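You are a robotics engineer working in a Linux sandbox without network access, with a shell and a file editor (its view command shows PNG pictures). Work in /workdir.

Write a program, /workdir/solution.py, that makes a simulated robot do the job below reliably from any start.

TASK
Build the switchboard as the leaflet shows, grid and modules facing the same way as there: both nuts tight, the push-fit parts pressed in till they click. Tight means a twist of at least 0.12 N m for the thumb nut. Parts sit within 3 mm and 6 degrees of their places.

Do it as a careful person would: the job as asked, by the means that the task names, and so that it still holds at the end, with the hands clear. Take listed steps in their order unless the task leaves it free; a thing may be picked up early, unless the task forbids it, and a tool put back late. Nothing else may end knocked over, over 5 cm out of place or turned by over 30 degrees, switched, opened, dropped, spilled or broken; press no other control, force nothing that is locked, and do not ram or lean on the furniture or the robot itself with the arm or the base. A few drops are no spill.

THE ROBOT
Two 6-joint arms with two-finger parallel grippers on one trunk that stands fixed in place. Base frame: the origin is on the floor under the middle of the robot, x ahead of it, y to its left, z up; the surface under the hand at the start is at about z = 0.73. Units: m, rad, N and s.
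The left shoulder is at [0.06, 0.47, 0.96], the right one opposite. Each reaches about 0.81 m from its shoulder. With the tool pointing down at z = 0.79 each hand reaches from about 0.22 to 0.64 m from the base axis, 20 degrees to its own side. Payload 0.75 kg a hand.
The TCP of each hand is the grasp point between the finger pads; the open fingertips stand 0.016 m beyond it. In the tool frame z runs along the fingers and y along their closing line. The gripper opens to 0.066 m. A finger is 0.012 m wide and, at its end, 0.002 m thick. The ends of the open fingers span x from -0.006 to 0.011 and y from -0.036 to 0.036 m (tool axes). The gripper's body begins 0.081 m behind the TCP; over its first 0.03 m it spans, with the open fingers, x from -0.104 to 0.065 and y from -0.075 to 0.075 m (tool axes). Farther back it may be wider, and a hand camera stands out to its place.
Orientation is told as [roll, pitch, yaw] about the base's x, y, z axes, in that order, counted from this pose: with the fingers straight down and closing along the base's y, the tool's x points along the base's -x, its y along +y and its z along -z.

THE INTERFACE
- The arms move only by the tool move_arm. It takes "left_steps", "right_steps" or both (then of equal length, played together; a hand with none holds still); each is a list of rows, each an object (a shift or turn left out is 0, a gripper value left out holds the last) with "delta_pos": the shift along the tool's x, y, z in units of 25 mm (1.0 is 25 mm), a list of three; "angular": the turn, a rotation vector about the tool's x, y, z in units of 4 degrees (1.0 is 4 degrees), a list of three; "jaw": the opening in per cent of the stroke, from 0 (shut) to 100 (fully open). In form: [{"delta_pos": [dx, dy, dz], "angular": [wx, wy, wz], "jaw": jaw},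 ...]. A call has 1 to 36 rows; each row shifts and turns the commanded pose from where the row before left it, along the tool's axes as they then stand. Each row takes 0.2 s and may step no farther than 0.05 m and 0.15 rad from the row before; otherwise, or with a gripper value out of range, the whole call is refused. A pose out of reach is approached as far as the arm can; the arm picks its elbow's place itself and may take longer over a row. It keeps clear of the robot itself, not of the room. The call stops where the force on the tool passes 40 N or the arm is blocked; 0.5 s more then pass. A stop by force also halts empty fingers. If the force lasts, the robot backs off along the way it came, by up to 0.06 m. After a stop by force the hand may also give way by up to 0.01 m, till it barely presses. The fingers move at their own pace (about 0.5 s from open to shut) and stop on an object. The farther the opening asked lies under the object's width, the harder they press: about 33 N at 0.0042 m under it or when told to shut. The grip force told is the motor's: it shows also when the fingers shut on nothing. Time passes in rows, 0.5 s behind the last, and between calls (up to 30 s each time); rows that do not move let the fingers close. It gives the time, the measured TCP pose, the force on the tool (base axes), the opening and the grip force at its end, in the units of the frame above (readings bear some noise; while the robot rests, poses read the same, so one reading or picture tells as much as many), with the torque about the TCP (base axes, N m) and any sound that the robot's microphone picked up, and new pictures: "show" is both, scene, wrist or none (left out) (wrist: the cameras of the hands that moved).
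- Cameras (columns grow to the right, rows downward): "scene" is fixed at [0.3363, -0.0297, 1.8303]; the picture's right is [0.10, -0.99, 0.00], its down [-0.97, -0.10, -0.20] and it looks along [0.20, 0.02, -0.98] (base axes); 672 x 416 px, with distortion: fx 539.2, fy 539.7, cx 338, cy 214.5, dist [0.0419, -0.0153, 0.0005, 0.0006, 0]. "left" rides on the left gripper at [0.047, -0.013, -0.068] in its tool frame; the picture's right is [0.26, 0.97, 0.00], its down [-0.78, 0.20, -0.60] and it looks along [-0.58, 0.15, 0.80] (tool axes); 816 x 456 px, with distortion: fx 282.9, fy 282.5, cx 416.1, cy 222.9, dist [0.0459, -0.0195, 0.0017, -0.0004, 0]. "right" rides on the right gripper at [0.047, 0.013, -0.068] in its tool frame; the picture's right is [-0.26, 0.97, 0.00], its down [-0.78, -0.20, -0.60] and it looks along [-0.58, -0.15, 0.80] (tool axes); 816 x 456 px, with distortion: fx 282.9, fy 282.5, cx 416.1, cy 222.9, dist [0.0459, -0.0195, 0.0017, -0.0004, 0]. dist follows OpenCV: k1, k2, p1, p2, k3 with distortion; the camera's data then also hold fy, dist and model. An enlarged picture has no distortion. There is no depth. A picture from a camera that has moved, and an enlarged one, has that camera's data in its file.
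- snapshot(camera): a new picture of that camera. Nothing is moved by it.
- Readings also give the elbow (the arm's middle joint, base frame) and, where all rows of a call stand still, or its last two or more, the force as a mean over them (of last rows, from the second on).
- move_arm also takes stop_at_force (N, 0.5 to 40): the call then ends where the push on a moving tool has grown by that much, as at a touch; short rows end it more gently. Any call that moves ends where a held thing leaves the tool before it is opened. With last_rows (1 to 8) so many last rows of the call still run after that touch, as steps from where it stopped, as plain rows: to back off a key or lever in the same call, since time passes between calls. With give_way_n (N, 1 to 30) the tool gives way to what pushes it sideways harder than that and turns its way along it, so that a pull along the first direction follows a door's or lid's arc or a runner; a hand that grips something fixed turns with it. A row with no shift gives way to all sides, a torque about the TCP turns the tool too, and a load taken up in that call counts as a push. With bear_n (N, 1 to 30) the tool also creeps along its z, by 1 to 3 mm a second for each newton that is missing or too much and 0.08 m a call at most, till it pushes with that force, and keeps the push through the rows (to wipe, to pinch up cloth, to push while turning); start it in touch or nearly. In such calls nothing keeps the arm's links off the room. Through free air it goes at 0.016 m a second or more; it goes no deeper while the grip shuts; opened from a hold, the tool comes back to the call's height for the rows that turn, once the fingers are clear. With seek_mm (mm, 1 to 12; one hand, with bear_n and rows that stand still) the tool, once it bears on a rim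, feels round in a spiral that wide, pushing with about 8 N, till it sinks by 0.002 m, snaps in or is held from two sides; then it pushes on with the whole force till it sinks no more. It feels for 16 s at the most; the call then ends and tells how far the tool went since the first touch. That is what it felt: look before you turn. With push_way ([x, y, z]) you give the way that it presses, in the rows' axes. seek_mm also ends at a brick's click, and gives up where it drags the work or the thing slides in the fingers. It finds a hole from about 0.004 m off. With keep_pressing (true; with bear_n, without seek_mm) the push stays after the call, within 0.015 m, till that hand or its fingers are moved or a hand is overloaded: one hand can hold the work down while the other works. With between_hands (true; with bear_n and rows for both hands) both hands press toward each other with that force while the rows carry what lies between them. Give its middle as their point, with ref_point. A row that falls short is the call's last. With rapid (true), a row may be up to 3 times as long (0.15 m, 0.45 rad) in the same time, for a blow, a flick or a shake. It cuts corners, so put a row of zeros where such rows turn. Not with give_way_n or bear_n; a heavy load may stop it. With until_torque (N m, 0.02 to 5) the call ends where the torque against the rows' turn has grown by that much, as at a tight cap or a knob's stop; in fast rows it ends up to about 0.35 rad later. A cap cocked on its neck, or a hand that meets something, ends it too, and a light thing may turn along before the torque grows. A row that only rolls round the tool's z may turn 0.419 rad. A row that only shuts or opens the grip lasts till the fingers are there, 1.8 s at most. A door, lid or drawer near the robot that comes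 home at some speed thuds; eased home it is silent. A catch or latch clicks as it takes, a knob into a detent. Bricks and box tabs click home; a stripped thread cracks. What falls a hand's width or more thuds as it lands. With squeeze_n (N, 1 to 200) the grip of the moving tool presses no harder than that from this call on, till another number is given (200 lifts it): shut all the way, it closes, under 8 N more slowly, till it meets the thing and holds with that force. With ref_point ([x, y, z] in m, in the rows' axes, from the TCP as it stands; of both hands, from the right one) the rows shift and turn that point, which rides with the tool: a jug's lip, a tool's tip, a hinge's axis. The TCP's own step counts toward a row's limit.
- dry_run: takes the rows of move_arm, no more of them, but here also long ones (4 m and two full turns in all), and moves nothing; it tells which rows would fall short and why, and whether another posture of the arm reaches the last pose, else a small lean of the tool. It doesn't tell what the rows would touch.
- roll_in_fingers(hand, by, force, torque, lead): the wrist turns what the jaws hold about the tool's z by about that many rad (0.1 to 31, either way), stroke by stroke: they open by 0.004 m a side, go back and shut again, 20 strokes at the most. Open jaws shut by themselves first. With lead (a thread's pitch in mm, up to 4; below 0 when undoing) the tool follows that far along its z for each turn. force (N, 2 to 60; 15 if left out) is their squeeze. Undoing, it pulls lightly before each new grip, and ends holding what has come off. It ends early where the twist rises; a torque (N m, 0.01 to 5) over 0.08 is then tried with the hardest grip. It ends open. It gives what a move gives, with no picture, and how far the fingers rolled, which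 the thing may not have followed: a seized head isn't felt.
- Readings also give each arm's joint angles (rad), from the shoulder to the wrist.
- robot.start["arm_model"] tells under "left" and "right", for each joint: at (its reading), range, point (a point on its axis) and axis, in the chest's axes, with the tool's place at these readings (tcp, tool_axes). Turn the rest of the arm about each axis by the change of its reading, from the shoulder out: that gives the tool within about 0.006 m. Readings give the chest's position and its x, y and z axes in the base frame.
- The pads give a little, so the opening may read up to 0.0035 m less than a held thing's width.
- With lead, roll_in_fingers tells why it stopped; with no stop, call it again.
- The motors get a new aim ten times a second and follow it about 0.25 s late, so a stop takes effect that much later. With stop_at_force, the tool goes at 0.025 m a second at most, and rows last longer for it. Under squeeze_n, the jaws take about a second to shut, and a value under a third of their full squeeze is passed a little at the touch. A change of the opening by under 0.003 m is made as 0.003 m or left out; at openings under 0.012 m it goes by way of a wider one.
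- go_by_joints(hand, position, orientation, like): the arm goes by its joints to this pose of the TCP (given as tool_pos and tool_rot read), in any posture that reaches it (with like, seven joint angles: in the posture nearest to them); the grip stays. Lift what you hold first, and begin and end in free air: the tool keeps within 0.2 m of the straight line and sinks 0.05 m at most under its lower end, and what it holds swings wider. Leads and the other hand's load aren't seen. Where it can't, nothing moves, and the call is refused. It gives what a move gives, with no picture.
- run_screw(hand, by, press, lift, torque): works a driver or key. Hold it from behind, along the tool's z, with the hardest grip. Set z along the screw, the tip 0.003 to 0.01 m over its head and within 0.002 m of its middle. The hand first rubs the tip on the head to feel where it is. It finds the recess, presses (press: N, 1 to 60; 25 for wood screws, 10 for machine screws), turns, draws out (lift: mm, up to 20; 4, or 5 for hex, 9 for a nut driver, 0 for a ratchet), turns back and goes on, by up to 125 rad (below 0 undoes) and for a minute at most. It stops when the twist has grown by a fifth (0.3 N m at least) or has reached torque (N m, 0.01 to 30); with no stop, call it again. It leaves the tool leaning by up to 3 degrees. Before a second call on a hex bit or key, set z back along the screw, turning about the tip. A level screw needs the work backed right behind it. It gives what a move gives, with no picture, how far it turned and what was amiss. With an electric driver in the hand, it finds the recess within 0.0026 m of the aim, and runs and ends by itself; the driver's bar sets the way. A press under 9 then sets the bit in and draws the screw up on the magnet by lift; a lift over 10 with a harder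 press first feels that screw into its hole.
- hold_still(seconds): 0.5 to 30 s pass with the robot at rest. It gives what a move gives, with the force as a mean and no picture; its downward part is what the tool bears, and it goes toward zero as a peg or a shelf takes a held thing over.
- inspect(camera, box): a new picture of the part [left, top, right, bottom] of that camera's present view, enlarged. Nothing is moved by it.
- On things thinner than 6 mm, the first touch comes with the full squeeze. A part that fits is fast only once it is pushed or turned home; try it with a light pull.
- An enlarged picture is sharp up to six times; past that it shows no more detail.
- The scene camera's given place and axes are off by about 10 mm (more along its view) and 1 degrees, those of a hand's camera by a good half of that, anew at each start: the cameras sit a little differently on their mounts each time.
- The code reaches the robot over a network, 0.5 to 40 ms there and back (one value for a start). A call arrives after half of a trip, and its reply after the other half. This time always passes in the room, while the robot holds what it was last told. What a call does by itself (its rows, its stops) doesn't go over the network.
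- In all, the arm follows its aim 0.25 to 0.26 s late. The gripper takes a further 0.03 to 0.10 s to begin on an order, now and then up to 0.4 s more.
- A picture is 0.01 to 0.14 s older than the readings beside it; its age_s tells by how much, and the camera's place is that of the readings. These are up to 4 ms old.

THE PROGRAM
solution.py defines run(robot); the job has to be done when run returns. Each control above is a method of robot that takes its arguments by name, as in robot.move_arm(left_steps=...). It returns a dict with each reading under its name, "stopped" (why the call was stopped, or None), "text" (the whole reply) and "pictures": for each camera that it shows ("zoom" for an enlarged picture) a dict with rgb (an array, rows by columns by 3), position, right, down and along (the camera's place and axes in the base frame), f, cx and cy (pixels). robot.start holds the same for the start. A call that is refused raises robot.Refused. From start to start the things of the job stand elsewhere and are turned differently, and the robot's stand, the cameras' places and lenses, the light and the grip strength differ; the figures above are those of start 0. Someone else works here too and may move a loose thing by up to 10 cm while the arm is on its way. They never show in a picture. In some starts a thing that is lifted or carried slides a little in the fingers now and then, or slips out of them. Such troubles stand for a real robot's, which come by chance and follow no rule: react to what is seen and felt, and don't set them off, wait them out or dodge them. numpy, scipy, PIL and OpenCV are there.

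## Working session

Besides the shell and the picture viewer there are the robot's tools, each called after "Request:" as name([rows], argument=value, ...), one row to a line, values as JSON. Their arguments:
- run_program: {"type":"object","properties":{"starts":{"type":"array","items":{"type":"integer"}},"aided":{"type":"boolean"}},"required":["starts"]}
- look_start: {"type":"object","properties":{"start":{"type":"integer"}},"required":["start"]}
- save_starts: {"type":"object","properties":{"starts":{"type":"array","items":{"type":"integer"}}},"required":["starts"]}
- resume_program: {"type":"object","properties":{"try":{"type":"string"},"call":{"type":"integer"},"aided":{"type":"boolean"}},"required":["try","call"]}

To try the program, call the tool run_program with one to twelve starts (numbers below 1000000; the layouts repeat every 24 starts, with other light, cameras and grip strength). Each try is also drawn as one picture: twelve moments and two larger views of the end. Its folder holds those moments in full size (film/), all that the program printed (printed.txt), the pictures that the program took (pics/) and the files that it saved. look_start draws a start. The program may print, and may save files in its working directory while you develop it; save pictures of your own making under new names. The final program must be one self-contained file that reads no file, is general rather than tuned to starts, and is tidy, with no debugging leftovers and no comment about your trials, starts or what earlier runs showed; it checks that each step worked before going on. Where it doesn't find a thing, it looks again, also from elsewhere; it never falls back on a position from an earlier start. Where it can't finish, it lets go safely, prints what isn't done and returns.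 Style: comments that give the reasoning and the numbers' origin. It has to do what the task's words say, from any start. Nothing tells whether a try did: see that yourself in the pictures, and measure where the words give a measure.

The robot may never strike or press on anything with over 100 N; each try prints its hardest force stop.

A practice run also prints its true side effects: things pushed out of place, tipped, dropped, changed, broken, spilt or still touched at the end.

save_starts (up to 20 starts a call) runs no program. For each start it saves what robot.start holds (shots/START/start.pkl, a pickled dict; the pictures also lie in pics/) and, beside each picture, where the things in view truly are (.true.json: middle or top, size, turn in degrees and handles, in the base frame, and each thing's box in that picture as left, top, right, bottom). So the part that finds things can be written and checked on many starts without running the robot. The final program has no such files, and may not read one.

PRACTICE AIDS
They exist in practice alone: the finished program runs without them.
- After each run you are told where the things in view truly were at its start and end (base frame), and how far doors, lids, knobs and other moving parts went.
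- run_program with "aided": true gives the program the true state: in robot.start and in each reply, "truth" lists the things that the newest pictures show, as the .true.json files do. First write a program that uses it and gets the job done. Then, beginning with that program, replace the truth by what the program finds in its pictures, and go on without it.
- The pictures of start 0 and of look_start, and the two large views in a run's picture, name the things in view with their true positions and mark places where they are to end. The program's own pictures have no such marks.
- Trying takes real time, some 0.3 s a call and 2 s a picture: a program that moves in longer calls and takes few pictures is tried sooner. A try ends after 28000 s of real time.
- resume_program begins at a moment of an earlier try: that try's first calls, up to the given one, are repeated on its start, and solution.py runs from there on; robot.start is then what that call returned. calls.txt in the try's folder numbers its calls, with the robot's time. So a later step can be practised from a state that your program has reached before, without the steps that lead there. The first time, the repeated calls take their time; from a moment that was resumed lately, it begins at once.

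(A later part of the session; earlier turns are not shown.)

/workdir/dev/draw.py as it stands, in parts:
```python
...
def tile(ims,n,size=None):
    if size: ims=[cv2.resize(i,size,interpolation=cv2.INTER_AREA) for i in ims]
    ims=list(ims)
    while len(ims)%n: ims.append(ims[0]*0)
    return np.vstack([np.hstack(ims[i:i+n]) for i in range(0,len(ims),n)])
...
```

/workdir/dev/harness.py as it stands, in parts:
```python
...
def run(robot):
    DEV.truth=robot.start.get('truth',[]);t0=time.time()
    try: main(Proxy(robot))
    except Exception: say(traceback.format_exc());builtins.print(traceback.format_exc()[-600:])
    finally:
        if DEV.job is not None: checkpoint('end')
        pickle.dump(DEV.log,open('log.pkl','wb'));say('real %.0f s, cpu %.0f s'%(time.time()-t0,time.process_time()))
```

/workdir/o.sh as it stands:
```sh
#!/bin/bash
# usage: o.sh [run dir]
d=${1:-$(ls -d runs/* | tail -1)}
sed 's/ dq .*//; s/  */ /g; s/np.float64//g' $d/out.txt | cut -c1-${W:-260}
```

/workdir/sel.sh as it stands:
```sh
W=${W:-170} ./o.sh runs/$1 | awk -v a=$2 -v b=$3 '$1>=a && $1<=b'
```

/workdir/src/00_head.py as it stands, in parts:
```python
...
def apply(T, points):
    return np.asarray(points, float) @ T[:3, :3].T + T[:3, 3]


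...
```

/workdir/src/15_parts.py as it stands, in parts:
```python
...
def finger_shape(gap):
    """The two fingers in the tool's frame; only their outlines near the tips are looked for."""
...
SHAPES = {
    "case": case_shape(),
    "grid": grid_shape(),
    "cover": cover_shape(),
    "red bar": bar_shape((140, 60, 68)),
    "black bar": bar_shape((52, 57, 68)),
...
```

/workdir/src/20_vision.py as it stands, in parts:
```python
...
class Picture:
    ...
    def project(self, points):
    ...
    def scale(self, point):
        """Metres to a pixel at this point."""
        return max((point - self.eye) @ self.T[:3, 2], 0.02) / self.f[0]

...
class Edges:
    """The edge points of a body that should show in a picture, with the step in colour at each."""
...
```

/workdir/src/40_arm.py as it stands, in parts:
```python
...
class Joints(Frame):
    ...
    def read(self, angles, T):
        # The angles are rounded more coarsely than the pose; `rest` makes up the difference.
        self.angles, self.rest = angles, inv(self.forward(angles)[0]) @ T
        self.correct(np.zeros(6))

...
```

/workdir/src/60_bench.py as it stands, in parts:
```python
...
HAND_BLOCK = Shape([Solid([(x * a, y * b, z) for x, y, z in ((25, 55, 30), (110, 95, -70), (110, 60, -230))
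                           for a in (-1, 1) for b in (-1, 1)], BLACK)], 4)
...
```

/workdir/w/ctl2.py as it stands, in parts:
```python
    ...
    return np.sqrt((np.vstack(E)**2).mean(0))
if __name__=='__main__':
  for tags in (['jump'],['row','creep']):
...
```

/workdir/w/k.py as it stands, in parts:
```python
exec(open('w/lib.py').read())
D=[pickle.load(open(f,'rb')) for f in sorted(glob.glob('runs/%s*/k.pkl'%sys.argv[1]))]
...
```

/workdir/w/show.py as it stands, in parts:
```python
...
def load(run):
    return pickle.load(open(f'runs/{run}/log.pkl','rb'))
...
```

```bash
cd /workdir && for s in 40 41 42; do echo "--- $s"; W=170 ./o.sh runs/030_start$s | grep -E 'TOSSED|RECOVERED|FAILED|SETBACK|tumbled|Error|Refused|real|## (pick|set_down)|stopped|force' | grep -v 'move_arm {.*None' | cut -c1-150; done
```

```text
--- 40
 58 39.9 ## pick red bar@(441,37) left c0.7 lean12 w12
 69 56.8 ## TOSSED red bar
 77 60.8 tumbled 1 red bar [442. 38. 727.] 75 80 [439. 37. 741.] tilt 127 TRUE [([0.44, 0.038, 0.736], 90)] 3s
 85 68.7 ## pick red bar@(438,39) right c5.3 lean128 w60
 95 84.0 ## set_down right red bar@(440,35) [ 297. -204. 736.]
 119 107.2 tumbled 2 red bar [ 295. -203. 727.] 94 60 [ 293. -202. 745.] tilt 162 TRUE [([0.294, -0.201, 0.738], 0)] 3s
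 128 114.3 ## pick red bar@(294,-202) right c3.8 lean142 w12
 140 125.5 ## set_down right red bar@(296,-202) [ 297. -204. 760.]
 155 143.0 tumbled 3 red bar [ 297. -196. 727.] 84 71 [ 293. -199. 760.] tilt 91 TRUE [([0.291, -0.199, 0.76], 90)] 3s
 164 150.2 ## pick red bar@(285,-197) right c3.8 lean52 w12
 173 160.3 ## set_down right red bar@(284,-196) [ 290. -200. 730.]
 189 181.5 tumbled 4 red bar [ 289. -202. 727.] 76 73 [ 291. -198. 742.] tilt 11 TRUE [([0.289, -0.198, 0.738], 0)] 3s
 196 181.5 ## RECOVERED red bar 3
 196 181.5 ## pick switch@(500,121) left c0.3 lean6 w22
 207 200.8 ## TOSSED switch
 216 204.4 tumbled 5 switch [506. 93. 727.] 81 78 [502. 89. 742.] tilt 90 TRUE [([0.503, 0.089, 0.741], 90)] 4s
 225 212.5 ## pick switch@(485,93) left c3.3 lean112 w44
 234 221.7 ## set_down left switch@(485,92) [275. 231. 741.]
 250 235.7 tumbled 6 switch [278. 235. 727.] 68 78 [291. 238. 742.] tilt 87 TRUE [([0.293, 0.24, 0.741], 90)] 3s
 260 242.8 ## pick switch@(276,229) left c4.4 lean45 w44
 272 257.3 ## set_down left switch@(276,229) [290. 240. 730.]
Refused: it found no way there; nothing moved
 275 262.9 real 239 s, cpu 38 s
--- 41
 50 38.5 ## pick regulator@(565,-200) right c0.4 lean12 w45
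 64 56.3 ## TOSSED regulator
 73 60.2 tumbled 1 regulator [ 569. -196. 727.] 56 65 [ 556. -184. 763.] tilt 112 TRUE [([0.581, -0.221, 0.749], 0)] 4s
 74 60.2 tumbled 2 regulator [ 588. -244. 727.] 91 65 [ 583. -219. 749.] tilt 0 TRUE [([0.581, -0.221, 0.749], 0)] 5s
 80 60.2 ## RECOVERED regulator 0
 80 60.2 ## pick nut@(509,-216) right c0.0 lean0 w15
 91 86.2 ## TOSSED nut
 99 90.3 tumbled 3 nut [ 512. -219. 727.] 0 1 [ 520. -223. 739.] tilt 45 TRUE [([0.555, -0.235, 0.735], 0)] 1s
 100 90.3 tumbled 4 nut [ 559. -239. 727.] 86 72 [ 557. -232. 736.] tilt 7 TRUE [([0.555, -0.235, 0.735], 0)] 1s
 106 90.3 ## RECOVERED nut 0
 106 90.3 ## pick fuse@(535,-340) right c0.0 lean0 w22
 120 109.1 ## TOSSED fuse
 128 113.6 tumbled 5 fuse [ 542. -337. 727.] 33 30 [ 513. -331. 753.] tilt 90 TRUE [] 3s
 129 113.6 tumbled 6 fuse [ 489. -340. 727.] 81 86 [ 495. -344. 742.] tilt 90 TRUE [([0.492, -0.346, 0.741], 90)] 3s
 137 123.2 ## pick fuse@(510,-348) right c3.1 lean90 w33
 146 132.7 ## set_down right fuse@(508,-349) [ 390. -256. 741.]
 161 145.0 tumbled 7 fuse [ 390. -231. 727.] 89 82 [ 390. -239. 741.] tilt 89 TRUE [([0.388, -0.241, 0.741], 90)] 3s
 169 151.9 ## pick fuse@(389,-255) right c3.7 lean52 w44
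 181 164.0 ## set_down right fuse@(389,-255) [ 390. -220. 730.]
 196 180.5 tumbled 8 fuse [ 388. -226. 727.] 89 82 [ 390. -218. 747.] tilt 0 TRUE [([0.388, -0.22, 0.746], 0)] 3s
 203 180.5 ## RECOVERED fuse 2
 203 180.5 ## pick red bar@(459,55) left c1.0 lean12 w12
 218 199.9 SETBACK the fingers did not get round the red bar
 229 206.2 ## RECOVERED red bar 0
 229 206.2 ## pick outlet@(408,276) left c0.0 lean0 w44
 243 225.3 ## TOSSED outlet
 250 231.4 tumbled 9 outlet [406. 277. 727.] 42 52 [418. 296. 755.] tilt 44 TRUE [([0.422, 0.301, 0.745], 0)] 4s
 251 231.4 tumbled 10 outlet [418. 317. 727.] 97 75 [423. 302. 746.] tilt 2 TRUE [([0.422, 0.301, 0.745], 0)] 3s
 257 231.4 ## RECOVERED outlet 0
 257 231.4 ## pick switch@(571,219) left c0.5 lean12 w22
 268 256.7 ## TOSSED switch
 276 261.8 tumbled 11 switch [589. 224. 727.] 93 74 [566. 224. 753.] tilt 90 TRUE [([0.564, 0.222, 0.752], 90)] 4s
 284 269.2 ## pick switch@(570,240) left c3.0 lean90 w31
 293 276.9 ## set_down left switch@(571,239) [330. 237. 752.]
 308 288.7 tumbled 12 switch [329. 236. 727.] 68 76 [331. 219. 752.] tilt 89 TRUE [([0.33, 0.217, 0.752], 90)] 3s
 316 295.4 ## pick switch@(329,235) left c3.7 lean52 w22
 325 304.3 ## set_down left switch@(330,235) [330. 220. 730.]
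 340 321.6 tumbled 13 switch [334. 233. 727.] 88 62 [330. 218. 748.] tilt 0 TRUE [([0.329, 0.216, 0.747], 0)] 3s
 346 321.6 ## RECOVERED switch 2
 346 321.6 ## pick knob@(478,-294) right c0.0 lean0 w23
 363 346.4 ## TOSSED knob
 370 350.9 tumbled 14 knob [ 481. -297. 727.] 0 2 [ 478. -306. 743.] tilt 46 TRUE [] 1s
 371 350.9 tumbled 15 knob [ 480. -231. 727.] 74 75 [ 479. -230. 740.] tilt 158 TRUE [([0.477, -0.23, 0.737], 180)] 1s
 378 355.8 ## pick knob@(478,-229) right c3.7 lean142 w23
 380 361.3 SETBACK the knob is not where it was
 391 371.0 ## pick knob@(478,-229) right c3.6 lean142 w23
 393 376.4 SETBACK the knob is not where it was
 404 385.9 ## pick knob@(479,-229) right c3.6 lean142 w23
 406 391.3 SETBACK the knob is not where it was
 417 401.4 ## pick knob@(479,-229) right c3.6 lean142 w23
 419 406.9 SETBACK the knob is not where it was
 430 417.0 ## pick knob@(479,-230) right c3.6 lean142 w23
 432 422.5 SETBACK the knob is not where it was
 443 431.9 ## pick knob@(479,-229) right c3.6 lean142 w23
 445 437.5 SETBACK the knob is not where it was
 456 446.9 ## pick knob@(479,-229) right c3.6 lean142 w23
 460 453.9 SETBACK the knob is not where it was
 460 453.9 ## FAILED knob
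 462 456.5 real 405 s, cpu 70 s
--- 42
 49 39.1 ## pick nut@(431,-177) right c0.0 lean0 w15
 66 59.2 ## TOSSED nut
 73 63.3 tumbled 1 nut [ 433. -180. 727.] 0 0 [ 421. -172. 739.] tilt 45 TRUE [([0.444, -0.211, 0.737], 90)] 1s
 74 63.3 tumbled 2 nut [ 449. -222. 727.] 71 78 [ 446. -217. 738.] tilt 91 TRUE [([0.444, -0.211, 0.737], 90)] 1s
 81 68.0 ## pick nut@(449,-213) right c3.1 lean90 w10
 90 78.4 ## set_down right nut@(447,-213) [ 385. -197. 738.]
 104 91.8 tumbled 3 nut [ 392. -202. 727.] 78 83 [ 390. -198. 738.] tilt 91 TRUE [([0.388, -0.192, 0.737], 90)] 1s
 112 96.0 ## pick nut@(395,-200) right c4.3 lean52 w14
 121 107.8 ## set_down right nut@(395,-200) [ 410. -200. 730.]
 135 124.7 tumbled 4 nut [ 414. -202. 727.] 85 76 [ 410. -199. 736.] tilt 7 TRUE [([0.407, -0.194, 0.75], 179)] 1s
 141 124.7 ## RECOVERED nut 2
 141 124.7 ## pick pilot@(587,-260) right c0.4 lean12 w22
 152 141.4 ## TOSSED pilot
 162 145.9 tumbled 5 pilot [ 594. -258. 727.] 3 -1 [ 610. -248. 758.] tilt 51 TRUE [([0.585, -0.253, 0.746], 0)] 4s
 163 145.9 tumbled 6 pilot [ 600. -157. 727.] 77 77 [ 602. -169. 742.] tilt 90 TRUE [] 4s
 171 157.9 ## pick pilot@(618,-165) right c5.8 lean52 w44
 180 171.9 ## set_down right pilot@(616,-165) [ 310. -200. 730.]
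 196 192.3 tumbled 7 pilot [ 307. -194. 727.] 88 60 [ 309. -198. 746.] tilt 0 TRUE [] 3s
 202 192.3 ## RECOVERED pilot 1
 202 192.3 ## pick switch@(556,335) left c0.0 lean0 w22
 213 213.1 ## TOSSED switch
 222 219.7 tumbled 8 switch [557. 349. 727.] 1 6 [553. 327. 757.] tilt 45 TRUE [([0.548, 0.345, 0.747], 0)] 4s
 223 219.7 tumbled 9 switch [449. 321. 727.] 61 76 [457. 317. 753.] tilt 93 TRUE [] 3s
 224 219.7 tumbled 10 switch [364. 539. 727.] 0 0 TRUE [] 1s
 225 219.7 tumbled 11 switch [462. 308. 762.] 53 83 [454. 313. 755.] tilt 105 TRUE [([0.468, 0.271, 0.747], 0)] 3s
 226 219.7 tumbled 12 switch [ 290. -100. 762.] 0 14 [283. -90. 754.] tilt 91 TRUE [] 3s
 227 219.7 tumbled 13 switch [770. 140. 762.] 23 80 [760. 157. 757.] tilt 44 TRUE [] 4s
 228 219.7 tumbled 14 switch [790. 596. 762.] 32 77 [804. 584. 755.] tilt 111 TRUE [] 3s
 229 219.7 tumbled 15 switch [730. 596. 762.] 33 69 [719. 587. 756.] tilt 120 TRUE [] 3s
 230 219.7 tumbled 16 switch [818. 596. 762.] 52 66 [829. 586. 757.] tilt 119 TRUE [] 3s
 238 251.0 tumbled 17 switch [422. 484. 762.] 30 53 [416. 500. 750.] tilt 44 TRUE [] 3s
 238 251.0 tumbled 18 switch [458. 308. 762.] 50 82 [449. 324. 753.] tilt 149 TRUE [([0.468, 0.271, 0.747], 0)] 4s
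 238 251.0 tumbled 19 switch [506. 528. 762.] 52 59 [524. 567. 749.] tilt 144 TRUE [] 4s
 238 251.0 tumbled 20 switch [442. 324. 762.] 59 81 [437. 325. 752.] tilt 136 TRUE [] 3s
 238 251.0 ## pick switch@(444,323) left c4.2 lean135 w22
 240 270.2 SETBACK the switch is not where it was
 252 279.8 tumbled 21 switch [458. 312. 762.] 53 83 [447. 324. 755.] tilt 143 TRUE [([0.468, 0.271, 0.747], 0)] 3s
 252 279.8 tumbled 22 switch [406. 484. 762.] 21 76 [398. 476. 754.] tilt 82 TRUE [] 3s
 252 279.8 tumbled 23 switch [482. 524. 762.] 51 57 [517. 566. 748.] tilt 144 TRUE [] 4s
 252 279.8 tumbled 24 switch [442. 324. 762.] 68 74 [458. 310. 742.] tilt 87 TRUE [] 3s
 252 279.8 ## pick switch@(443,319) left c3.0 lean90 w44
 261 301.6 ## set_down left switch@(442,320) [335. 289. 741.]
 284 321.2 tumbled 25 switch [334. 294. 727.] 67 79 [343. 292. 754.] tilt 96 TRUE [] 3s
 292 327.6 tumbled 26 switch [342. 280. 762.] 53 79 [330. 293. 753.] tilt 153 TRUE [] 3s
 292 327.6 tumbled 27 switch [406. 484. 762.] 10 40 [395. 495. 757.] tilt 43 TRUE [] 3s
 292 327.6 tumbled 28 switch [282. 208. 762.] 13 30 [297. 202. 753.] tilt 42 TRUE [] 4s
 292 327.6 tumbled 29 switch [326. 296. 762.] 63 82 [320. 298. 754.] tilt 137 TRUE [] 5s
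 292 327.6 ## pick switch@(325,299) left c4.3 lean135 w22
 294 349.8 SETBACK the switch is not where it was
 304 357.1 tumbled 30 switch [336. 501. 727.] 0 0 TRUE [] 1s
 305 357.1 tumbled 31 switch [317. 568. 727.] 0 0 TRUE [] 1s
 306 357.1 tumbled 32 switch [372. 528. 727.] 0 0 TRUE [] 1s
 307 357.1 tumbled 33 switch [346. 280. 762.] 67 80 [344. 293. 754.] tilt 96 TRUE [] 4s
 315 367.8 tumbled 34 switch [342. 280. 762.] 57 79 [330. 292. 753.] tilt 152 TRUE [] 5s
 315 367.8 tumbled 35 switch [406. 484. 762.] 3 35 [387. 472. 757.] tilt 49 TRUE [] 4s
 315 367.8 tumbled 36 switch [282. 208. 762.] 16 36 [299. 193. 757.] tilt 41 TRUE [] 4s
 315 367.8 tumbled 37 switch [326. 296. 762.] 60 81 [320. 298. 755.] tilt 133 TRUE [] 4s
 315 367.8 tumbled 38 switch [598. 556. 762.] 44 74 [586. 547. 755.] tilt 132 TRUE [] 4s
 315 367.8 ## pick switch@(325,298) left c4.3 lean135 w22
 317 395.2 SETBACK the switch is not where it was
 327 402.7 tumbled 39 switch [316. 563. 727.] 0 0 TRUE [] 1s
 328 402.7 tumbled 40 switch [373. 520. 727.] 0 0 TRUE [] 1s
 329 402.7 tumbled 41 switch [459. 619. 727.] 0 0 TRUE [] 1s
 330 402.7 tumbled 42 switch [346. 280. 762.] 67 80 [343. 293. 754.] tilt 96 TRUE [] 6s
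 338 415.2 tumbled 43 switch [342. 280. 762.] 57 78 [331. 298. 755.] tilt 141 TRUE [] 5s
 338 415.2 tumbled 44 switch [406. 488. 762.] 5 19 [392. 485. 751.] tilt 42 TRUE [] 4s
 338 415.2 tumbled 45 switch [282. 208. 762.] 5 26 [300. 200. 753.] tilt 54 TRUE [] 4s
 338 415.2 tumbled 46 switch [326. 296. 762.] 61 81 [320. 297. 755.] tilt 134 TRUE [] 4s
 338 415.2 tumbled 47 switch [590. 556. 762.] 48 64 [606. 577. 747.] tilt 129 TRUE [] 4s
 338 415.2 ## pick switch@(323,296) left c4.2 lean135 w22
 340 443.6 SETBACK the switch is not where it was
 350 452.4 tumbled 48 switch [468. 626. 727.] 0 0 TRUE [] 1s
 351 452.4 tumbled 49 switch [514. 564. 727.] 0 0 TRUE [] 1s
 352 452.4 tumbled 50 switch [421. 666. 727.] 0 0 TRUE [] 1s
 353 452.4 tumbled 51 switch [346. 280. 762.] 66 80 [343. 293. 754.] tilt 96 TRUE [] 4s
 361 462.1 tumbled 52 switch [342. 280. 762.] 60 73 [331. 292. 757.] tilt 133 TRUE [] 4s
 361 462.1 tumbled 53 switch [406. 488. 762.] 3 25 [392. 483. 751.] tilt 38 TRUE [] 4s
 361 462.1 tumbled 54 switch [282. 208. 762.] 19 34 [298. 195. 751.] tilt 43 TRUE [] 4s
 361 462.1 tumbled 55 switch [326. 296. 762.] 56 82 [320. 299. 754.] tilt 138 TRUE [] 4s
 361 462.1 tumbled 56 switch [590. 556. 762.] 48 66 [602. 575. 748.] tilt 131 TRUE [] 5s
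 361 462.1 ## pick switch@(325,298) left c4.3 lean135 w22
 363 490.4 SETBACK the switch is not where it was
 373 497.9 tumbled 57 switch [500. 559. 727.] 0 0 TRUE [] 1s
 374 497.9 tumbled 58 switch [466. 624. 727.] 0 0 TRUE [] 1s
 375 497.9 tumbled 59 switch [317. 571. 727.] 0 0 TRUE [] 1s
 376 497.9 tumbled 60 switch [346. 280. 762.] 67 80 [343. 293. 754.] tilt 96 TRUE [] 5s
 384 509.4 tumbled 61 switch [342. 280. 762.] 59 79 [330. 301. 751.] tilt 158 TRUE [] 5s
 384 509.4 tumbled 62 switch [406. 488. 762.] 18 -2 [392. 492. 756.] tilt 132 TRUE [] 4s
 384 509.4 tumbled 63 switch [282. 208. 762.] 35 12 [297. 187. 755.] tilt 93 TRUE [] 4s
 384 509.4 tumbled 64 switch [326. 300. 762.] 56 82 [320. 299. 754.] tilt 137 TRUE [] 5s
 384 509.4 tumbled 65 switch [586. 556. 762.] 41 74 [568. 543. 757.] tilt 130 TRUE [] 4s
 384 509.4 ## pick switch@(329,298) left c4.2 lean135 w22
 386 537.3 SETBACK the switch is not where it was
 386 537.3 ## FAILED switch
 388 540.0 ## pick regulator@(441,-63) right c0.3 lean6 w44
 400 561.4 ## TOSSED regulator
 409 567.3 tumbled 66 regulator [420. -43. 727.] 62 75 [420. -43. 781.] tilt 6 TRUE [([0.437, -0.058, 0.749], 0)] 6s
 410 567.3 tumbled 67 regulator [458. -74. 727.] 49 64 [434. -38. 762.] tilt 88 TRUE [([0.437, -0.058, 0.749], 0)] 8s
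 411 567.3 tumbled 68 regulator [ 362. -574. 728.] 0 0 TRUE [] 1s
 412 567.3 tumbled 69 regulator [346. 280. 760.] 71 74 [340. 279. 755.] tilt 90 TRUE [] 5s
 421 591.8 tumbled 70 regulator [342. 284. 760.] 49 92 [339. 288. 752.] tilt 87 TRUE [] 7s
 421 591.8 tumbled 71 regulator [278. 204. 760.] 14 42 [298. 209. 755.] tilt 101 TRUE [] 7s
 421 591.8 tumbled 72 regulator [418. 124. 760.] 41 51 [449. 88. 755.] tilt 137 TRUE [] 7s
 421 591.8 tumbled 73 regulator [326. 296. 760.] 58 91 [339. 291. 757.] tilt 86 TRUE [] 8s
 421 591.8 ## pick regulator@(321,297) left c3.6 lean52 w44
 425 625.0 SETBACK the regulator is not where it was
 438 632.4 tumbled 74 regulator [342. 280. 760.] 47 91 [339. 288. 753.] tilt 87 TRUE [] 6s
 438 632.4 tumbled 75 regulator [278. 204. 760.] 28 50 [298. 210. 757.] tilt 107 TRUE [] 7s
 438 632.4 tumbled 76 regulator [326. 296. 760.] 55 91 [339. 291. 757.] tilt 86 TRUE [] 6s
 438 632.4 ## pick regulator@(321,297) left c3.6 lean52 w44
 453 665.4 ## set_down left regulator@(331,287) [410. 360. 730.]
 459 678.7 go_by_joints {'hand': 'left'} | stopped (left hand): the force on the tool passed its limit at 40 N (the readings are from after the stop);
 462 681.6 go_by_joints {'hand': 'left'} | stopped (left hand): the force on the tool passed its limit at 42 N (the readings are from after the stop);
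 465 684.5 go_by_joints {'hand': 'left'} | stopped (left hand): the force on the tool passed its limit at 42 N (the readings are from after the stop);
 477 695.4 tumbled 77 regulator [392. 353. 727.] 51 56 [395. 348. 754.] tilt 80 TRUE [] 6s
 478 695.4 tumbled 78 regulator [332. 292. 727.] 1 3 [353. 283. 761.] tilt 44 TRUE [] 6s
 479 695.4 tumbled 79 regulator [348. 504. 727.] 0 0 TRUE [] 2s
 480 695.4 tumbled 80 regulator [438. -44. 760.] 62 75 [420. -43. 780.] tilt 6 TRUE [([0.437, -0.058, 0.749], 0)] 6s
 481 695.4 tumbled 81 regulator [ 286. -108. 760.] 2 10 [283. -92. 762.] tilt 92 TRUE [] 8s
 482 695.4 tumbled 82 regulator [818. 596. 760.] 25 73 [808. 578. 763.] tilt 106 TRUE [] 5s
 483 695.4 tumbled 83 regulator [642. 596. 760.] 47 78 [643. 581. 763.] tilt 111 TRUE [] 7s
 484 695.4 tumbled 84 regulator [734. 596. 760.] 35 74 [714. 582. 762.] tilt 113 TRUE [] 5s
 492 745.6 tumbled 85 regulator [322. 60. 760.] 11 40 [340. 72. 763.] tilt 108 TRUE [] 5s
 492 745.6 tumbled 86 regulator [ 790. -260. 760.] 24 52 [ 761. -263. 757.] tilt 135 TRUE [] 4s
 495 762.5 tumbled 87 regulator [442. 304. 760.] 11 51 [443. 306. 759.] tilt 49 TRUE [] 6s
 495 762.5 tumbled 88 regulator [438. 60. 760.] 40 47 [464. 52. 763.] tilt 97 TRUE [] 6s
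 495 762.5 tumbled 89 regulator [562. 320. 760.] 0 53 [577. 309. 763.] tilt 117 TRUE [] 5s
 495 762.5 tumbled 90 regulator [434. -12. 760.] 58 69 [445. -3. 761.] tilt 128 TRUE [([0.437, -0.058, 0.749], 0)] 5s
 495 762.5 ## pick regulator@(442,-16) left c3.9 lean135 w44
 497 790.1 SETBACK the regulator is not where it was
 507 797.0 tumbled 91 regulator [ 363. -572. 728.] 0 0 TRUE [] 2s
 508 797.0 tumbled 92 regulator [ 448. -741. 728.] 0 0 TRUE [] 2s
 509 797.0 tumbled 93 regulator [ 497. -687. 728.] 0 0 TRUE [] 1s
 510 797.0 tumbled 94 regulator [394. 356. 760.] 54 58 [395. 349. 753.] tilt 81 TRUE [] 8s
 511 797.0 tumbled 95 regulator [438. -44. 760.] 62 75 [420. -43. 780.] tilt 6 TRUE [([0.437, -0.058, 0.749], 0)] 7s
 512 797.0 tumbled 96 regulator [ 286. -108. 760.] 2 9 [284. -91. 762.] tilt 92 TRUE [] 5s
 513 797.0 tumbled 97 regulator [818. 596. 760.] 34 71 [836. 581. 763.] tilt 113 TRUE [] 7s
 514 797.0 tumbled 98 regulator [646. 596. 760.] 36 75 [631. 582. 762.] tilt 112 TRUE [] 6s
 515 797.0 tumbled 99 regulator [734. 596. 760.] 35 74 [713. 582. 762.] tilt 113 TRUE [] 6s
 523 845.0 tumbled 100 regulator [318. 60. 760.] 31 15 [332. 88. 755.] tilt 107 TRUE [] 7s
 523 845.0 tumbled 101 regulator [ 790. -256. 760.] 35 52 [ 759. -257. 758.] tilt 135 TRUE [] 6s
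 526 865.1 tumbled 102 regulator [442. 304. 760.] 20 49 [445. 301. 760.] tilt 46 TRUE [] 5s
 526 865.1 tumbled 103 regulator [438. 60. 760.] 53 44 [466. 50. 761.] tilt 94 TRUE [] 5s
 526 865.1 tumbled 104 regulator [434. -12. 760.] 48 80 [432. 3. 761.] tilt 128 TRUE [([0.437, -0.058, 0.749], 0)] 4s
 529 886.0 tumbled 105 regulator [ 562. -184. 760.] 56 85 [ 600. -186. 754.] tilt 139 TRUE [] 5s
 529 886.0 tumbled 106 regulator [438. 32. 760.] 36 44 [456. 29. 762.] tilt 125 TRUE [] 5s
 529 886.0 tumbled 107 regulator [ 694. -564. 760.] 64 72 [ 676. -540. 755.] tilt 133 TRUE [] 4s
 529 886.0 tumbled 108 regulator [ 422. -100. 760.] 42 36 [425. -83. 780.] tilt 84 TRUE [([0.437, -0.058, 0.749], 0)] 5s
 529 886.0 ## pick regulator@(613,-185) right c3.6 lean128 w44
 531 907.5 SETBACK the regulator is not where it was
 542 913.7 tumbled 109 regulator [ 349. -578. 728.] 0 0 TRUE [] 1s
 543 913.7 tumbled 110 regulator [ 320. -676. 728.] 0 0 TRUE [] 1s
 544 913.7 tumbled 111 regulator [ 356. -654. 728.] 0 0 TRUE [] 1s
 545 913.7 tumbled 112 regulator [394. 356. 760.] 53 57 [394. 348. 754.] tilt 79 TRUE [] 4s
 546 913.7 tumbled 113 regulator [438. -44. 760.] 63 75 [419. -43. 780.] tilt 6 TRUE [([0.437, -0.058, 0.749], 0)] 5s
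 547 913.7 tumbled 114 regulator [ 286. -104. 760.] 2 11 [283. -91. 762.] tilt 88 TRUE [] 4s
 548 913.7 tumbled 115 regulator [818. 596. 760.] 35 71 [836. 581. 763.] tilt 113 TRUE [] 4s
 549 913.7 tumbled 116 regulator [646. 596. 760.] 45 80 [629. 582. 763.] tilt 112 TRUE [] 4s
 550 913.7 tumbled 117 regulator [730. 596. 760.] 33 74 [717. 582. 762.] tilt 113 TRUE [] 4s
 558 947.8 tumbled 118 regulator [318. 60. 760.] 31 10 [331. 89. 756.] tilt 107 TRUE [] 5s
 558 947.8 tumbled 119 regulator [ 786. -256. 760.] 36 48 [ 758. -265. 758.] tilt 135 TRUE [] 3s
 561 963.5 tumbled 120 regulator [442. 304. 760.] 19 59 [444. 304. 760.] tilt 43 TRUE [] 4s
 561 963.5 tumbled 121 regulator [438. 60. 760.] 39 46 [465. 52. 761.] tilt 98 TRUE [] 4s
 561 963.5 tumbled 122 regulator [434. -12. 760.] 55 79 [429. 4. 761.] tilt 131 TRUE [([0.437, -0.058, 0.749], 0)] 4s
 561 963.5 ## pick regulator@(428,-10) left c5.0 lean135 w44
 563 981.4 SETBACK the regulator is not where it was
 573 988.4 tumbled 123 regulator [330. 578. 727.] 0 0 TRUE [] 1s
 574 988.4 tumbled 124 regulator [396. 552. 727.] 0 0 TRUE [] 1s
 575 988.4 tumbled 125 regulator [387. 491. 727.] 0 0 TRUE [] 1s
 576 988.4 tumbled 126 regulator [394. 356. 760.] 48 59 [395. 349. 753.] tilt 82 TRUE [] 4s
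 577 988.4 tumbled 127 regulator [438. -44. 760.] 63 75 [419. -43. 780.] tilt 6 TRUE [([0.437, -0.058, 0.749], 0)] 6s
 578 988.4 tumbled 128 regulator [ 286. -104. 760.] 2 10 [283. -92. 762.] tilt 87 TRUE [] 4s
 579 988.4 tumbled 129 regulator [818. 596. 760.] 26 73 [836. 578. 763.] tilt 107 TRUE [] 4s
 580 988.4 tumbled 130 regulator [642. 596. 760.] 28 78 [634. 582. 763.] tilt 111 TRUE [] 4s
 581 988.4 tumbled 131 regulator [730. 596. 760.] 40 73 [717. 582. 762.] tilt 113 TRUE [] 4s
 589 1022.5 tumbled 132 regulator [318. 60. 760.] 7 39 [324. 63. 760.] tilt 40 TRUE [] 4s
 589 1022.5 tumbled 133 regulator [ 786. -260. 760.] 39 50 [ 782. -265. 752.] tilt 142 TRUE [] 3s
 592 1037.7 tumbled 134 regulator [442. 304. 760.] 19 56 [445. 301. 760.] tilt 43 TRUE [] 4s
 592 1037.7 tumbled 135 regulator [438. 60. 760.] 18 51 [457. 60. 763.] tilt 97 TRUE [] 4s
 592 1037.7 tumbled 136 regulator [434. -12. 760.] 46 68 [446. -4. 762.] tilt 127 TRUE [([0.437, -0.058, 0.749], 0)] 4s
 595 1057.4 tumbled 137 regulator [ 562. -184. 760.] 67 84 [ 591. -176. 760.] tilt 137 TRUE [] 5s
 595 1057.4 ## pick regulator@(604,-175) right c4.2 lean112 w44
 597 1066.1 SETBACK the regulator is not where it was
 608 1072.2 tumbled 138 regulator [330. 578. 727.] 0 0 TRUE [] 1s
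 609 1072.2 tumbled 139 regulator [ 319. -676. 728.] 0 0 TRUE [] 1s
 610 1072.2 tumbled 140 regulator [475. 623. 727.] 0 0 TRUE [] 1s
 611 1072.2 tumbled 141 regulator [394. 356. 760.] 48 58 [395. 349. 754.] tilt 81 TRUE [] 4s
 612 1072.2 tumbled 142 regulator [438. -44. 760.] 64 75 [419. -42. 780.] tilt 6 TRUE [([0.437, -0.058, 0.749], 0)] 5s
 613 1072.2 tumbled 143 regulator [ 286. -104. 760.] 1 16 [ 274. -112. 758.] tilt 36 TRUE [] 4s
 614 1072.2 tumbled 144 regulator [818. 596. 760.] 27 72 [806. 578. 763.] tilt 106 TRUE [] 4s
 615 1072.2 tumbled 145 regulator [730. 596. 760.] 36 73 [709. 582. 763.] tilt 113 TRUE [] 4s
 616 1072.2 tumbled 146 regulator [642. 596. 760.] 32 78 [636. 582. 763.] tilt 111 TRUE [] 4s
 624 1105.4 tumbled 147 regulator [318. 64. 760.] 21 15 [332. 88. 756.] tilt 106 TRUE [] 4s
 624 1105.4 tumbled 148 regulator [426. -36. 760.] 36 40 [421. -37. 769.] tilt 113 TRUE [([0.437, -0.058, 0.749], 0)] 6s
 624 1105.4 tumbled 149 regulator [ 790. -256. 760.] 38 46 [ 755. -257. 758.] tilt 130 TRUE [] 3s
 627 1125.9 tumbled 150 regulator [442. 304. 760.] 16 53 [442. 301. 759.] tilt 43 TRUE [] 4s
 627 1125.9 tumbled 151 regulator [438. 60. 760.] 19 51 [458. 57. 762.] tilt 102 TRUE [] 4s
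 627 1125.9 tumbled 152 regulator [434. -12. 760.] 60 69 [444. -3. 762.] tilt 127 TRUE [([0.437, -0.058, 0.749], 0)] 4s
 627 1125.9 ## pick regulator@(439,-16) left c3.8 lean135 w44
 629 1143.5 SETBACK the regulator is not where it was
 629 1143.5 ## FAILED regulator
 631 1146.2 real 1304 s, cpu 646 s
```

```bash
cd /workdir && for s in 43 44 45; do echo "--- $s"; W=170 ./o.sh runs/030_start$s | grep -E 'TOSSED|RECOVERED|FAILED|SETBACK|tumbled.*TRUE \[\(|Error|Refused|real|force' | grep -v 'move_arm {.*None' | grep -vE '\] [0-4]?[0-9] -?[0-9]+ \[' | sed 's/tumbled //; s/\[[^]]*\] \([0-9]* [0-9]*\) \[/\1 [/' | cut -c1-120 | head -48; done; W=200 ./sel.sh 030_start40 270 276 | head; ./sel.sh 030_start41 203 218
```

```text
--- 43
 66 55.9 ## TOSSED switch
 74 60.0 1 switch 79 85 [430. 117. 750.] tilt 110 TRUE [([0.434, 0.116, 0.741], 90)] 4s
 104 87.5 2 switch 64 81 [291. 299. 742.] tilt 90 TRUE [([0.293, 0.301, 0.741], 90)] 3s
 126 111.0 SETBACK the switch slipped out of the fingers
 136 118.7 4 switch 65 80 [247. 449. 742.] tilt 89 TRUE [([0.248, 0.451, 0.741], 90)] 3s
 144 127.6 9 switch 96 60 [253. 447. 758.] tilt 62 TRUE [([0.248, 0.451, 0.741], 90)] 3s
 146 145.4 SETBACK the switch is not where it was
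 159 149.3 13 switch 64 80 [247. 449. 742.] tilt 90 TRUE [([0.248, 0.451, 0.741], 90)] 3s
 167 156.3 18 switch 94 62 [253. 447. 758.] tilt 62 TRUE [([0.248, 0.451, 0.741], 90)] 3s
 169 174.1 SETBACK the switch is not where it was
 182 178.3 22 switch 64 80 [247. 449. 742.] tilt 90 TRUE [([0.248, 0.451, 0.741], 90)] 4s
 203 252.2 39 switch 58 86 [608. 140. 756.] tilt 136 TRUE [([0.573, 0.14, 0.747], 0)] 6s
 234 295.3 41 switch 72 75 [293. 175. 778.] tilt 4 TRUE [([0.294, 0.183, 0.747], 0)] 5s
 250 362.4 SETBACK the switch cannot be gripped where it lies
 263 381.6 53 switch 64 80 [247. 449. 742.] tilt 90 TRUE [([0.248, 0.451, 0.741], 90)] 5s
 271 390.9 58 switch 95 61 [253. 448. 758.] tilt 60 TRUE [([0.248, 0.451, 0.741], 90)] 4s
 273 414.2 SETBACK the switch is not where it was
 273 414.2 ## FAILED switch
 286 433.5 ## TOSSED outlet
 308 438.8 59 outlet 67 77 [396. 144. 754.] tilt 93 TRUE [([0.398, 0.146, 0.752], 90)] 4s
 319 460.2 SETBACK the outlet is not where it was
 353 484.0 SETBACK the outlet is not where it was
 434 539.4 60 outlet 91 80 [289. 299. 746.] tilt 2 TRUE [([0.292, 0.302, 0.745], 0)] 4s
 441 539.4 ## RECOVERED outlet 3
 461 571.6 ## TOSSED red bar
 484 577.8 62 red bar 89 82 [490. 78. 741.] tilt 132 TRUE [([0.494, 0.081, 0.736], 90)] 4s
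 494 599.4 SETBACK the red bar is not where it was
 525 614.1 63 red bar 82 77 [490. 76. 737.] tilt 90 TRUE [([0.494, 0.081, 0.736], 90)] 6s
 563 648.4 64 red bar 84 94 [411. 379. 737.] tilt 93 TRUE [([0.412, 0.382, 0.736], 90)] 5s
 615 690.6 65 red bar 95 90 [410. 377. 739.] tilt 145 TRUE [([0.412, 0.381, 0.738], 180)] 5s
 623 701.9 66 red bar 87 82 [409. 378. 741.] tilt 174 TRUE [([0.412, 0.381, 0.738], 180)] 5s
 664 734.9 67 red bar 89 86 [410. 377. 760.] tilt 90 TRUE [([0.413, 0.38, 0.76], 90)] 4s
 714 779.2 68 red bar 91 93 [408. 378. 739.] tilt 6 TRUE [([0.411, 0.381, 0.738], 0)] 5s
 720 779.2 ## RECOVERED red bar 5
 734 807.4 ## TOSSED knob
 757 812.0 70 knob 62 53 [ 445. -265. 740.] tilt 160 TRUE [([0.451, -0.26, 0.737], 180)] 1s
 771 829.0 SETBACK the knob is not where it was
 798 834.2 78 knob 64 55 [ 445. -265. 740.] tilt 161 TRUE [([0.451, -0.26, 0.737], 180)] 1s
 813 851.2 SETBACK the knob is not where it was
 840 856.0 85 knob 60 53 [ 445. -265. 740.] tilt 160 TRUE [([0.451, -0.26, 0.737], 180)] 1s
 853 869.1 SETBACK the knob is not where it was
 880 874.8 92 knob 63 53 [ 445. -265. 740.] tilt 161 TRUE [([0.451, -0.26, 0.737], 180)] 1s
 893 887.5 SETBACK the knob is not where it was
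 920 892.6 99 knob 63 55 [ 445. -265. 740.] tilt 160 TRUE [([0.451, -0.26, 0.737], 180)] 1s
 931 901.2 103 knob 77 86 [ 446. -262. 740.] tilt 156 TRUE [([0.451, -0.26, 0.737], 180)] 1s
 975 934.5 104 knob 75 77 [ 404. -220. 742.] tilt 96 TRUE [([0.408, -0.216, 0.742], 93)] 1s
1029 976.4 106 knob 85 40 [ 371. -218. 743.] tilt 35 TRUE [([0.375, -0.217, 0.737], 0)] 1s
1039 976.4 ## RECOVERED knob 6
--- 44
 71 62.4 ## TOSSED knob
 79 70.1 2 knob 94 50 [ 272. -216. 738.] tilt 4 TRUE [([0.275, -0.215, 0.737], 0)] 1s
 85 70.1 ## RECOVERED knob 0
 105 96.6 ## TOSSED regulator
 113 99.9 3 regulator 92 66 [ 564. -141. 749.] tilt 0 TRUE [([0.566, -0.141, 0.749], 0)] 4s
 119 99.9 ## RECOVERED regulator 0
 130 121.5 ## TOSSED switch
 140 125.8 4 switch 88 71 [552. 284. 752.] tilt 89 TRUE [([0.554, 0.285, 0.752], 90)] 3s
 175 164.0 5 switch 84 68 [371. 219. 748.] tilt 0 TRUE [([0.372, 0.221, 0.747], 0)] 3s
 181 164.0 ## RECOVERED switch 1
 201 192.7 ## TOSSED nut
 210 197.0 7 nut 84 77 [ 497. -182. 736.] tilt 6 TRUE [([0.5, -0.18, 0.735], 180)] 1s
 216 197.0 ## RECOVERED nut 0
 237 227.2 ## TOSSED red bar
 246 231.7 9 red bar 73 81 [487. -68. 740.] tilt 145 TRUE [([0.487, -0.066, 0.736], 90)] 4s
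 254 243.9 10 red bar 83 82 [486. -69. 737.] tilt 85 TRUE [([0.487, -0.066, 0.736], 90)] 5s
 287 275.0 11 red bar 83 89 [ 330. -318. 738.] tilt 96 TRUE [([0.334, -0.315, 0.736], 90)] 4s
 326 320.5 12 red bar 87 86 [ 330. -320. 738.] tilt 1 TRUE [([0.334, -0.316, 0.738], 0)] 4s
 332 320.5 ## RECOVERED red bar 2
 343 340.9 ## TOSSED outlet
 365 377.1 SETBACK the outlet cannot be gripped where it lies
 391 453.2 SETBACK the outlet cannot be gripped where it lies
 417 528.4 SETBACK the outlet cannot be gripped where it lies
 445 632.1 SETBACK the outlet is not where it was
 473 710.4 SETBACK the outlet is not where it was
 501 791.6 SETBACK the outlet is not where it was
 537 891.9 ## FAILED outlet
 537 891.9 real 1060 s, cpu 512 s
--- 45
 70 62.2 ## TOSSED black bar
 79 68.8 2 black bar 73 64 [ 522. -127. 739.] tilt 97 TRUE [([0.525, -0.125, 0.736], 90)] 4s
 118 121.8 6 black bar 75 63 [ 350. -213. 749.] tilt 132 TRUE [([0.352, -0.217, 0.736], 90)] 3s
 169 186.8 11 black bar 74 70 [ 357. -228. 739.] tilt 96 TRUE [([0.362, -0.228, 0.736], 90)] 4s
 177 193.5 12 black bar 60 73 [ 353. -230. 744.] tilt 135 TRUE [([0.362, -0.228, 0.736], 90)] 4s
 212 233.6 17 black bar 87 67 [ 358. -230. 741.] tilt 122 TRUE [([0.363, -0.23, 0.736], 90)] 4s
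 220 242.1 18 black bar 66 69 [ 354. -231. 750.] tilt 134 TRUE [([0.363, -0.23, 0.736], 90)] 4s
 259 291.8 20 black bar 81 78 [ 346. -213. 742.] tilt 163 TRUE [([0.353, -0.216, 0.738], 180)] 4s
 300 334.9 21 black bar 76 70 [ 350. -219. 740.] tilt 97 TRUE [([0.356, -0.22, 0.736], 90)] 4s
 308 341.8 22 black bar 56 70 [ 348. -219. 741.] tilt 135 TRUE [([0.356, -0.22, 0.736], 90)] 4s
 340 382.4 24 black bar 80 71 [ 357. -230. 739.] tilt 97 TRUE [([0.363, -0.23, 0.736], 90)] 5s
 348 390.4 25 black bar 60 72 [ 355. -230. 740.] tilt 130 TRUE [([0.363, -0.23, 0.736], 90)] 5s
 382 436.6 ## FAILED black bar
 382 436.6 real 433 s, cpu 113 s
 270 256.0 l 1 tip [294.4 240.2 10.8] err [ 1.5 -0.3 -0.4 -0. -0.3 0. ] F [-3.1 1.6 3.5] Tz 0.01 gap 42.8
 271 257.3 l 4 tip [294.5 241.3 31. ] err [ 1.6 0.8 -0.2 0.2 -0.4 0. ] F [ 2.3 0.1 -2.9] Tz 0.02 gap 42.8
 272 257.3 look [ 0.1 -0. -0.1 0. 0. 0. ] out:85 swi:79 HELD [-12. -0.1 31. -0.3 -45.3 179.6]
 272 257.3 ## set_down left switch@(276,229) [290. 240. 730.]
 273 262.9 move_arm {} | None | left hand out of reach, approached as far as the arm can: row 25 (row 25: the arm would meet the robot's body; short by 0.011 m and 0.0 rad)
 273 262.9 l 26 tip [290.4 239. 55.3] err [ 0.2 -1.3 18.5 -0.4 0. -0. ] F [-0.7 3. 0.5] Tz 0.03 gap 42.8
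 274 262.9 look [-0.6 -0.3 -0.4 -0.1 0.2 -0. ] out:94 out:96 swi:85 swi:88 swi:86 HELD [-12.4 -0.2 30.6 -0.5 -45.9 179.5]
 275 262.9 Traceback (most recent call last):
 275 262.9 ===== end
 275 262.9 real 239 s, cpu 38 s
 203 180.5 TRUTH fuse module [0.388, -0.22, 0.746] -59.0 0 [0.73, 0.763]
 203 180.5 AUDIT ['fuse 3mm 180deg']
 203 180.5 ## RECOVERED fuse 2
 203 180.5 ## pick red bar@(459,55) left c1.0 lean12 w12
 204 189.0 l 19 tip [459. 55.1 53.4] err [-0.8 0. -0.3 -0.2 -0.2 0.1] F [ 0.2 -0.7 2.2] Tz 0.05 gap 40.1
 205 189.0 look [-1.5 -0.2 -0.4 -0.2 0.2 -0.1] cas:72 cov:42 reg:77 pil:75 fus:80 red:82 bla:85 kno:84 nut:60 nut:76
 206 190.3 l 3 tip [456.4 55.2 21.9] err [-3.1 0.2 -2.8 0.3 0.4 -0.4] F [-3.5 2.6 1.2] Tz -0.03 gap 22.1
 207 190.3 look [-0.2 0.1 -0.3 -0.1 0. -0.1] cas:76 swi:99 pil:78 fus:90 red:84 bla:83 kno:83 nut:76
 218 199.9 SETBACK the fingers did not get round the red bar
 218 199.9 ## free_hands
```

```bash
cd /workdir && cat w/multi.py; ./sel.sh 030_start41 372 381 | cut -c1-130;  ./sel.sh 030_start42 253 294 | grep -E 'look|##' | cut -c1-150
```

```text
# multi.py cols size run:call:kind[:r] ...   crops round the named part
exec(open('w/show.py').read().split("if __name__")[0])
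n,size=int(sys.argv[1]),int(sys.argv[2]);ims=[]
for a in sys.argv[3:]:
    run,call,kind,*raw=a.split(':');run=glob.glob('runs/'+run.replace('_','_start'))[0][5:]
    l=next(l for l in load(run) if 'pic' in l and l['call']==int(call));pic=getpic(run,l)
    c=[(s if s is not None else 9,T) for k,T,s in l['parts'] if k and k.startswith(kind)]
    if c:
        T=min(c,key=lambda c:c[0])[1];kk=next(k for k in SHAPES if k.startswith(kind));px=np.clip(pic.project(apply(T,SHAPES[kk].hull)),0,pic.size);m=(px.min(0)+px.max(0))/2;h=np.ptp(px,axis=0).max()*.6+8
    else: m=pic.size/2;h=pic.size[0]/2
    k=size/2/h;im=drawn(run,l,k,bool(raw))
    ims.append(cv2.putText(cv2.warpAffine(im,np.array([[1,0,round(size/2-m[0]*k)],[0,1,round(size/2-m[1]*k)]],float),(size,size)),a,(4,16),0,.5,(0,255,255)))
cv2.imwrite('w/a.png',tile(ims,n))
 372 350.9 look [-0. -0. -0. 0. -0. -0.] cas:80 gri:71 cov:87 reg:91 pil:86 bla:93 nut:84 nut:83
 373 350.9 look [-0. -0. -0. 0. -0. -0.] out:96 swi:87 swi:96 swi:92
 374 350.9 look [-0. 0. -0. -0. -0. -0.] out:96 out:94 swi:85 swi:96 swi:92 red:91
 375 350.9 look [ 0. -0. 0. 0. 0. 0.] fus:89 kno:61 nut:82
 376 350.9 TRUTH regulator knob [0.477, -0.23, 0.737] -7.0 180 [0.73, 0.744]
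 376 350.9 ## examine knob@(477,-228)
 377 355.8 r 11 tip [ 462.1 -240.4 83.4] err [ 1. -0.9 1.3 -0.2 0.1 -0.2] F [-4. -1.8 1. ] Tz -0.01 gap 66.0
 378 355.8 look [ 0.7 -0.5 -0. -0.1 0. -0.1] cas:74 cov:76 reg:90 pil:89 kno:52 nut:78
 378 355.8 ===== right
 378 355.8 ## pick knob@(478,-229) right c3.7 lean142 w23
 379 361.3 r 22 tip [ 479. -230.8 52.8] err [ 1.5 -0.4 0.4 -0.2 -0.3 0.2] F [2.5 0.5 0.7] Tz 0.02 gap 40.1
 380 361.3 look [-0.1 -0.2 0.1 -0. 0. -0.1] reg:83 fus:92 kno:36
 380 361.3 look [-0. -0. 0. -0. 0. -0.] reg:82 fus:92 kno:43
 380 361.3 SETBACK the knob is not where it was
 380 361.3 ## free_hands
 381 362.3 move_arm {'squeeze_n': 200} | None | 
 381 362.3 r 1 tip [ 478.5 -231. 52. ] err [ 1. -0.7 -0.7 -0. -0.3 -0.2] F [0.6 1.1 1. ] Tz 0.03 gap 46.1
 254 295.4 look [ 0. -0.1 0.1 0.1 -0. -0. ] cas:71 gri:86 out:88 swi:61 swi:91 swi:88
 256 296.9 look [-0.1 -0. -0.1 0.1 0.1 0. ] cas:61 gri:88 out:81 swi:53 swi:89 swi:90
 256 296.9 look [-0. 0. 0. 0. 0. -0.] cas:61 gri:88 out:80 swi:55 swi:89 swi:90
 261 301.6 look [ 0. -0. -0.2 0. 0. 0. ] cas:50 gri:87 out:83 swi:55 swi:89 swi:90 HELD [ 25.3 -0.3 16.1 -18.8 89.8 18.6]
 261 301.6 ## set_down left switch@(442,320) [335. 289. 741.]
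 263 305.3 look [-0.1 -0.2 -0.2 0.1 0. -0. ] gri:87 out:95 swi:43 swi:87 swi:89 HELD [ 25.3 -0.3 16.1 -19.6 89.8 19.4]
 263 305.3 look [-0. 0. 0. 0. 0. -0.] gri:87 out:96 swi:63 swi:87 swi:89 HELD [20.8 -0.4 18.3 -4.1 66.5 5.9]
 277 318.6 look [-0.4 -0.2 -0.3 0. 0.1 -0. ] swi:74
 277 318.6 ## survey
 280 321.2 look [-0.1 -0. 0. 0. -0. 0. ] cas:73 gri:77 cov:87 reg:87 swi:92 swi:96 red:95 bla:92 kno:94 nut:87
 281 321.2 look [-0. 0. 0. 0. 0. 0.] gri:69 out:95 out:99 swi:91 swi:86 swi:88 red:93
 282 321.2 look [-0. 0. -0. -0. -0. -0.] reg:98 pil:87 nut:82
 283 321.2 look [ 0. -0. 0. -0. 0. -0.] cov:97 fus:92 kno:90
 284 321.2 ## search ['switch'] still lost []
 285 321.2 look [-0. -0. -0. 0. -0. -0.] cas:73 gri:77 cov:87 reg:87 swi:92 swi:95 red:95 bla:92 kno:94 nut:87
 286 321.2 look [ 0. -0. 0. 0. 0. -0.] gri:69 out:95 out:99 swi:90 swi:86 swi:88 red:93
 287 321.2 look [-0. -0. -0. -0. -0. 0.] out:93 swi:63
 288 321.2 look [-0. 0. -0. -0. -0. -0.] reg:98 pil:86 nut:82
 289 321.2 look [ 0. 0. 0. -0. 0. -0.] cov:97 fus:92 kno:91
 290 321.2 ## examine switch@(330,299)
 292 327.6 look [-0. -0.1 0.2 -0.1 -0. -0. ] cas:82 gri:83 cov:53 out:95 out:95 swi:15 swi:87 swi:92 swi:94 red:73
 292 327.6 ## pick switch@(325,299) left c4.3 lean135 w22
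 294 349.8 look [-0. 0.4 0.2 0.1 -0. 0. ] gri:57 out:78 swi:10 swi:85 swi:88
 294 349.8 look [-0.1 0. 0.1 0. 0. -0. ] gri:57 out:77 swi:24 swi:85 swi:88
 294 349.8 ## free_hands
```

```bash
cd /workdir && cat > w/tn.py <<'EOF'
# tn.py cols size run:n ...  raw crops of tumbled_near dumps
exec(open('w/lib.py').read())
def loadtn(path):
    d=pickle.load(open(path,'rb'));pic=Picture.__new__(Picture);pic.__dict__.update(d['pic']);pic.rgb=pic.rgb.astype(np.float32);pic.blurs={}
    sh=lambda n: HAND_BLOCK if n=='block' else SHAPES[n] if isinstance(n,str) else finger_shape(round(n,4))
    d['bodies']=[(sh(n),T) for n,T in d['bodies']];d['hiding']=[(sh(n),T) for n,T in d['hiding']];d['pic']=pic;return d
def crop(d,size,T=None,c=None,label=''):
    pic=d['pic'];sh=SHAPES[d['kind']]
    if c is None: c=apply(d['result'][2],sh.middle) if d['result'][2] is not None else d['place']
    m=pic.project(c);h=1.35*sh.radius/pic.scale(c)+4;k=size/2/h
    im=cv2.warpAffine((255*(pic.rgb/255)**.7).astype(np.uint8)[:,:,::-1],np.array([[k,0,size/2-m[0]*k],[0,k,size/2-m[1]*k]]),(size,size),flags=cv2.INTER_CUBIC)
    if T is not None:
        e=Edges(pic,sh,T,d['bodies']+d['hiding'])
        for p in (pic.project(e.points)-m)*k+size/2: cv2.circle(im,tuple(int(round(v)) for v in p),1,(0,255,0),-1)
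    return cv2.putText(im,label,(4,14),0,.45,(0,255,255))
if __name__=='__main__':
    ims=[]
    for a in sys.argv[3:]:
        run,n,*o=a.split(':');d=loadtn(glob.glob('runs/%s/tn_*_%s.pkl'%(run.replace('_','_start'),n))[0]);ims.append(crop(d,int(sys.argv[2]),d['result'][2] if o else None,label=a))
    cv2.imwrite('w/a.png',tile(ims,int(sys.argv[1])))
EOF
cat w/lib.py; python w/tn.py 5 280 030_42:9 030_42:20 030_42:25 030_42:29 030_43:4 030_43:9 030_43:103 030_41:15 030_45:12 030_45:6 030_40:2 030_43:66 030_44:10 030_42:66 030_42:90
```

```text
import pickle,time,copy,sys,glob,json
exec(compile(''.join(open(f).read() for f in sorted(glob.glob('src/*.py'))+['dev/draw.py']),'all','exec'))
np.set_printoptions(precision=2,suppress=True,linewidth=200)
R0=np.diag([-1.,1,-1])
def toolT(o,h): return pose(o[h+'_tool_pos'],Rotation.from_euler('xyz',o[h+'_tool_rot']).as_matrix()@R0)
```

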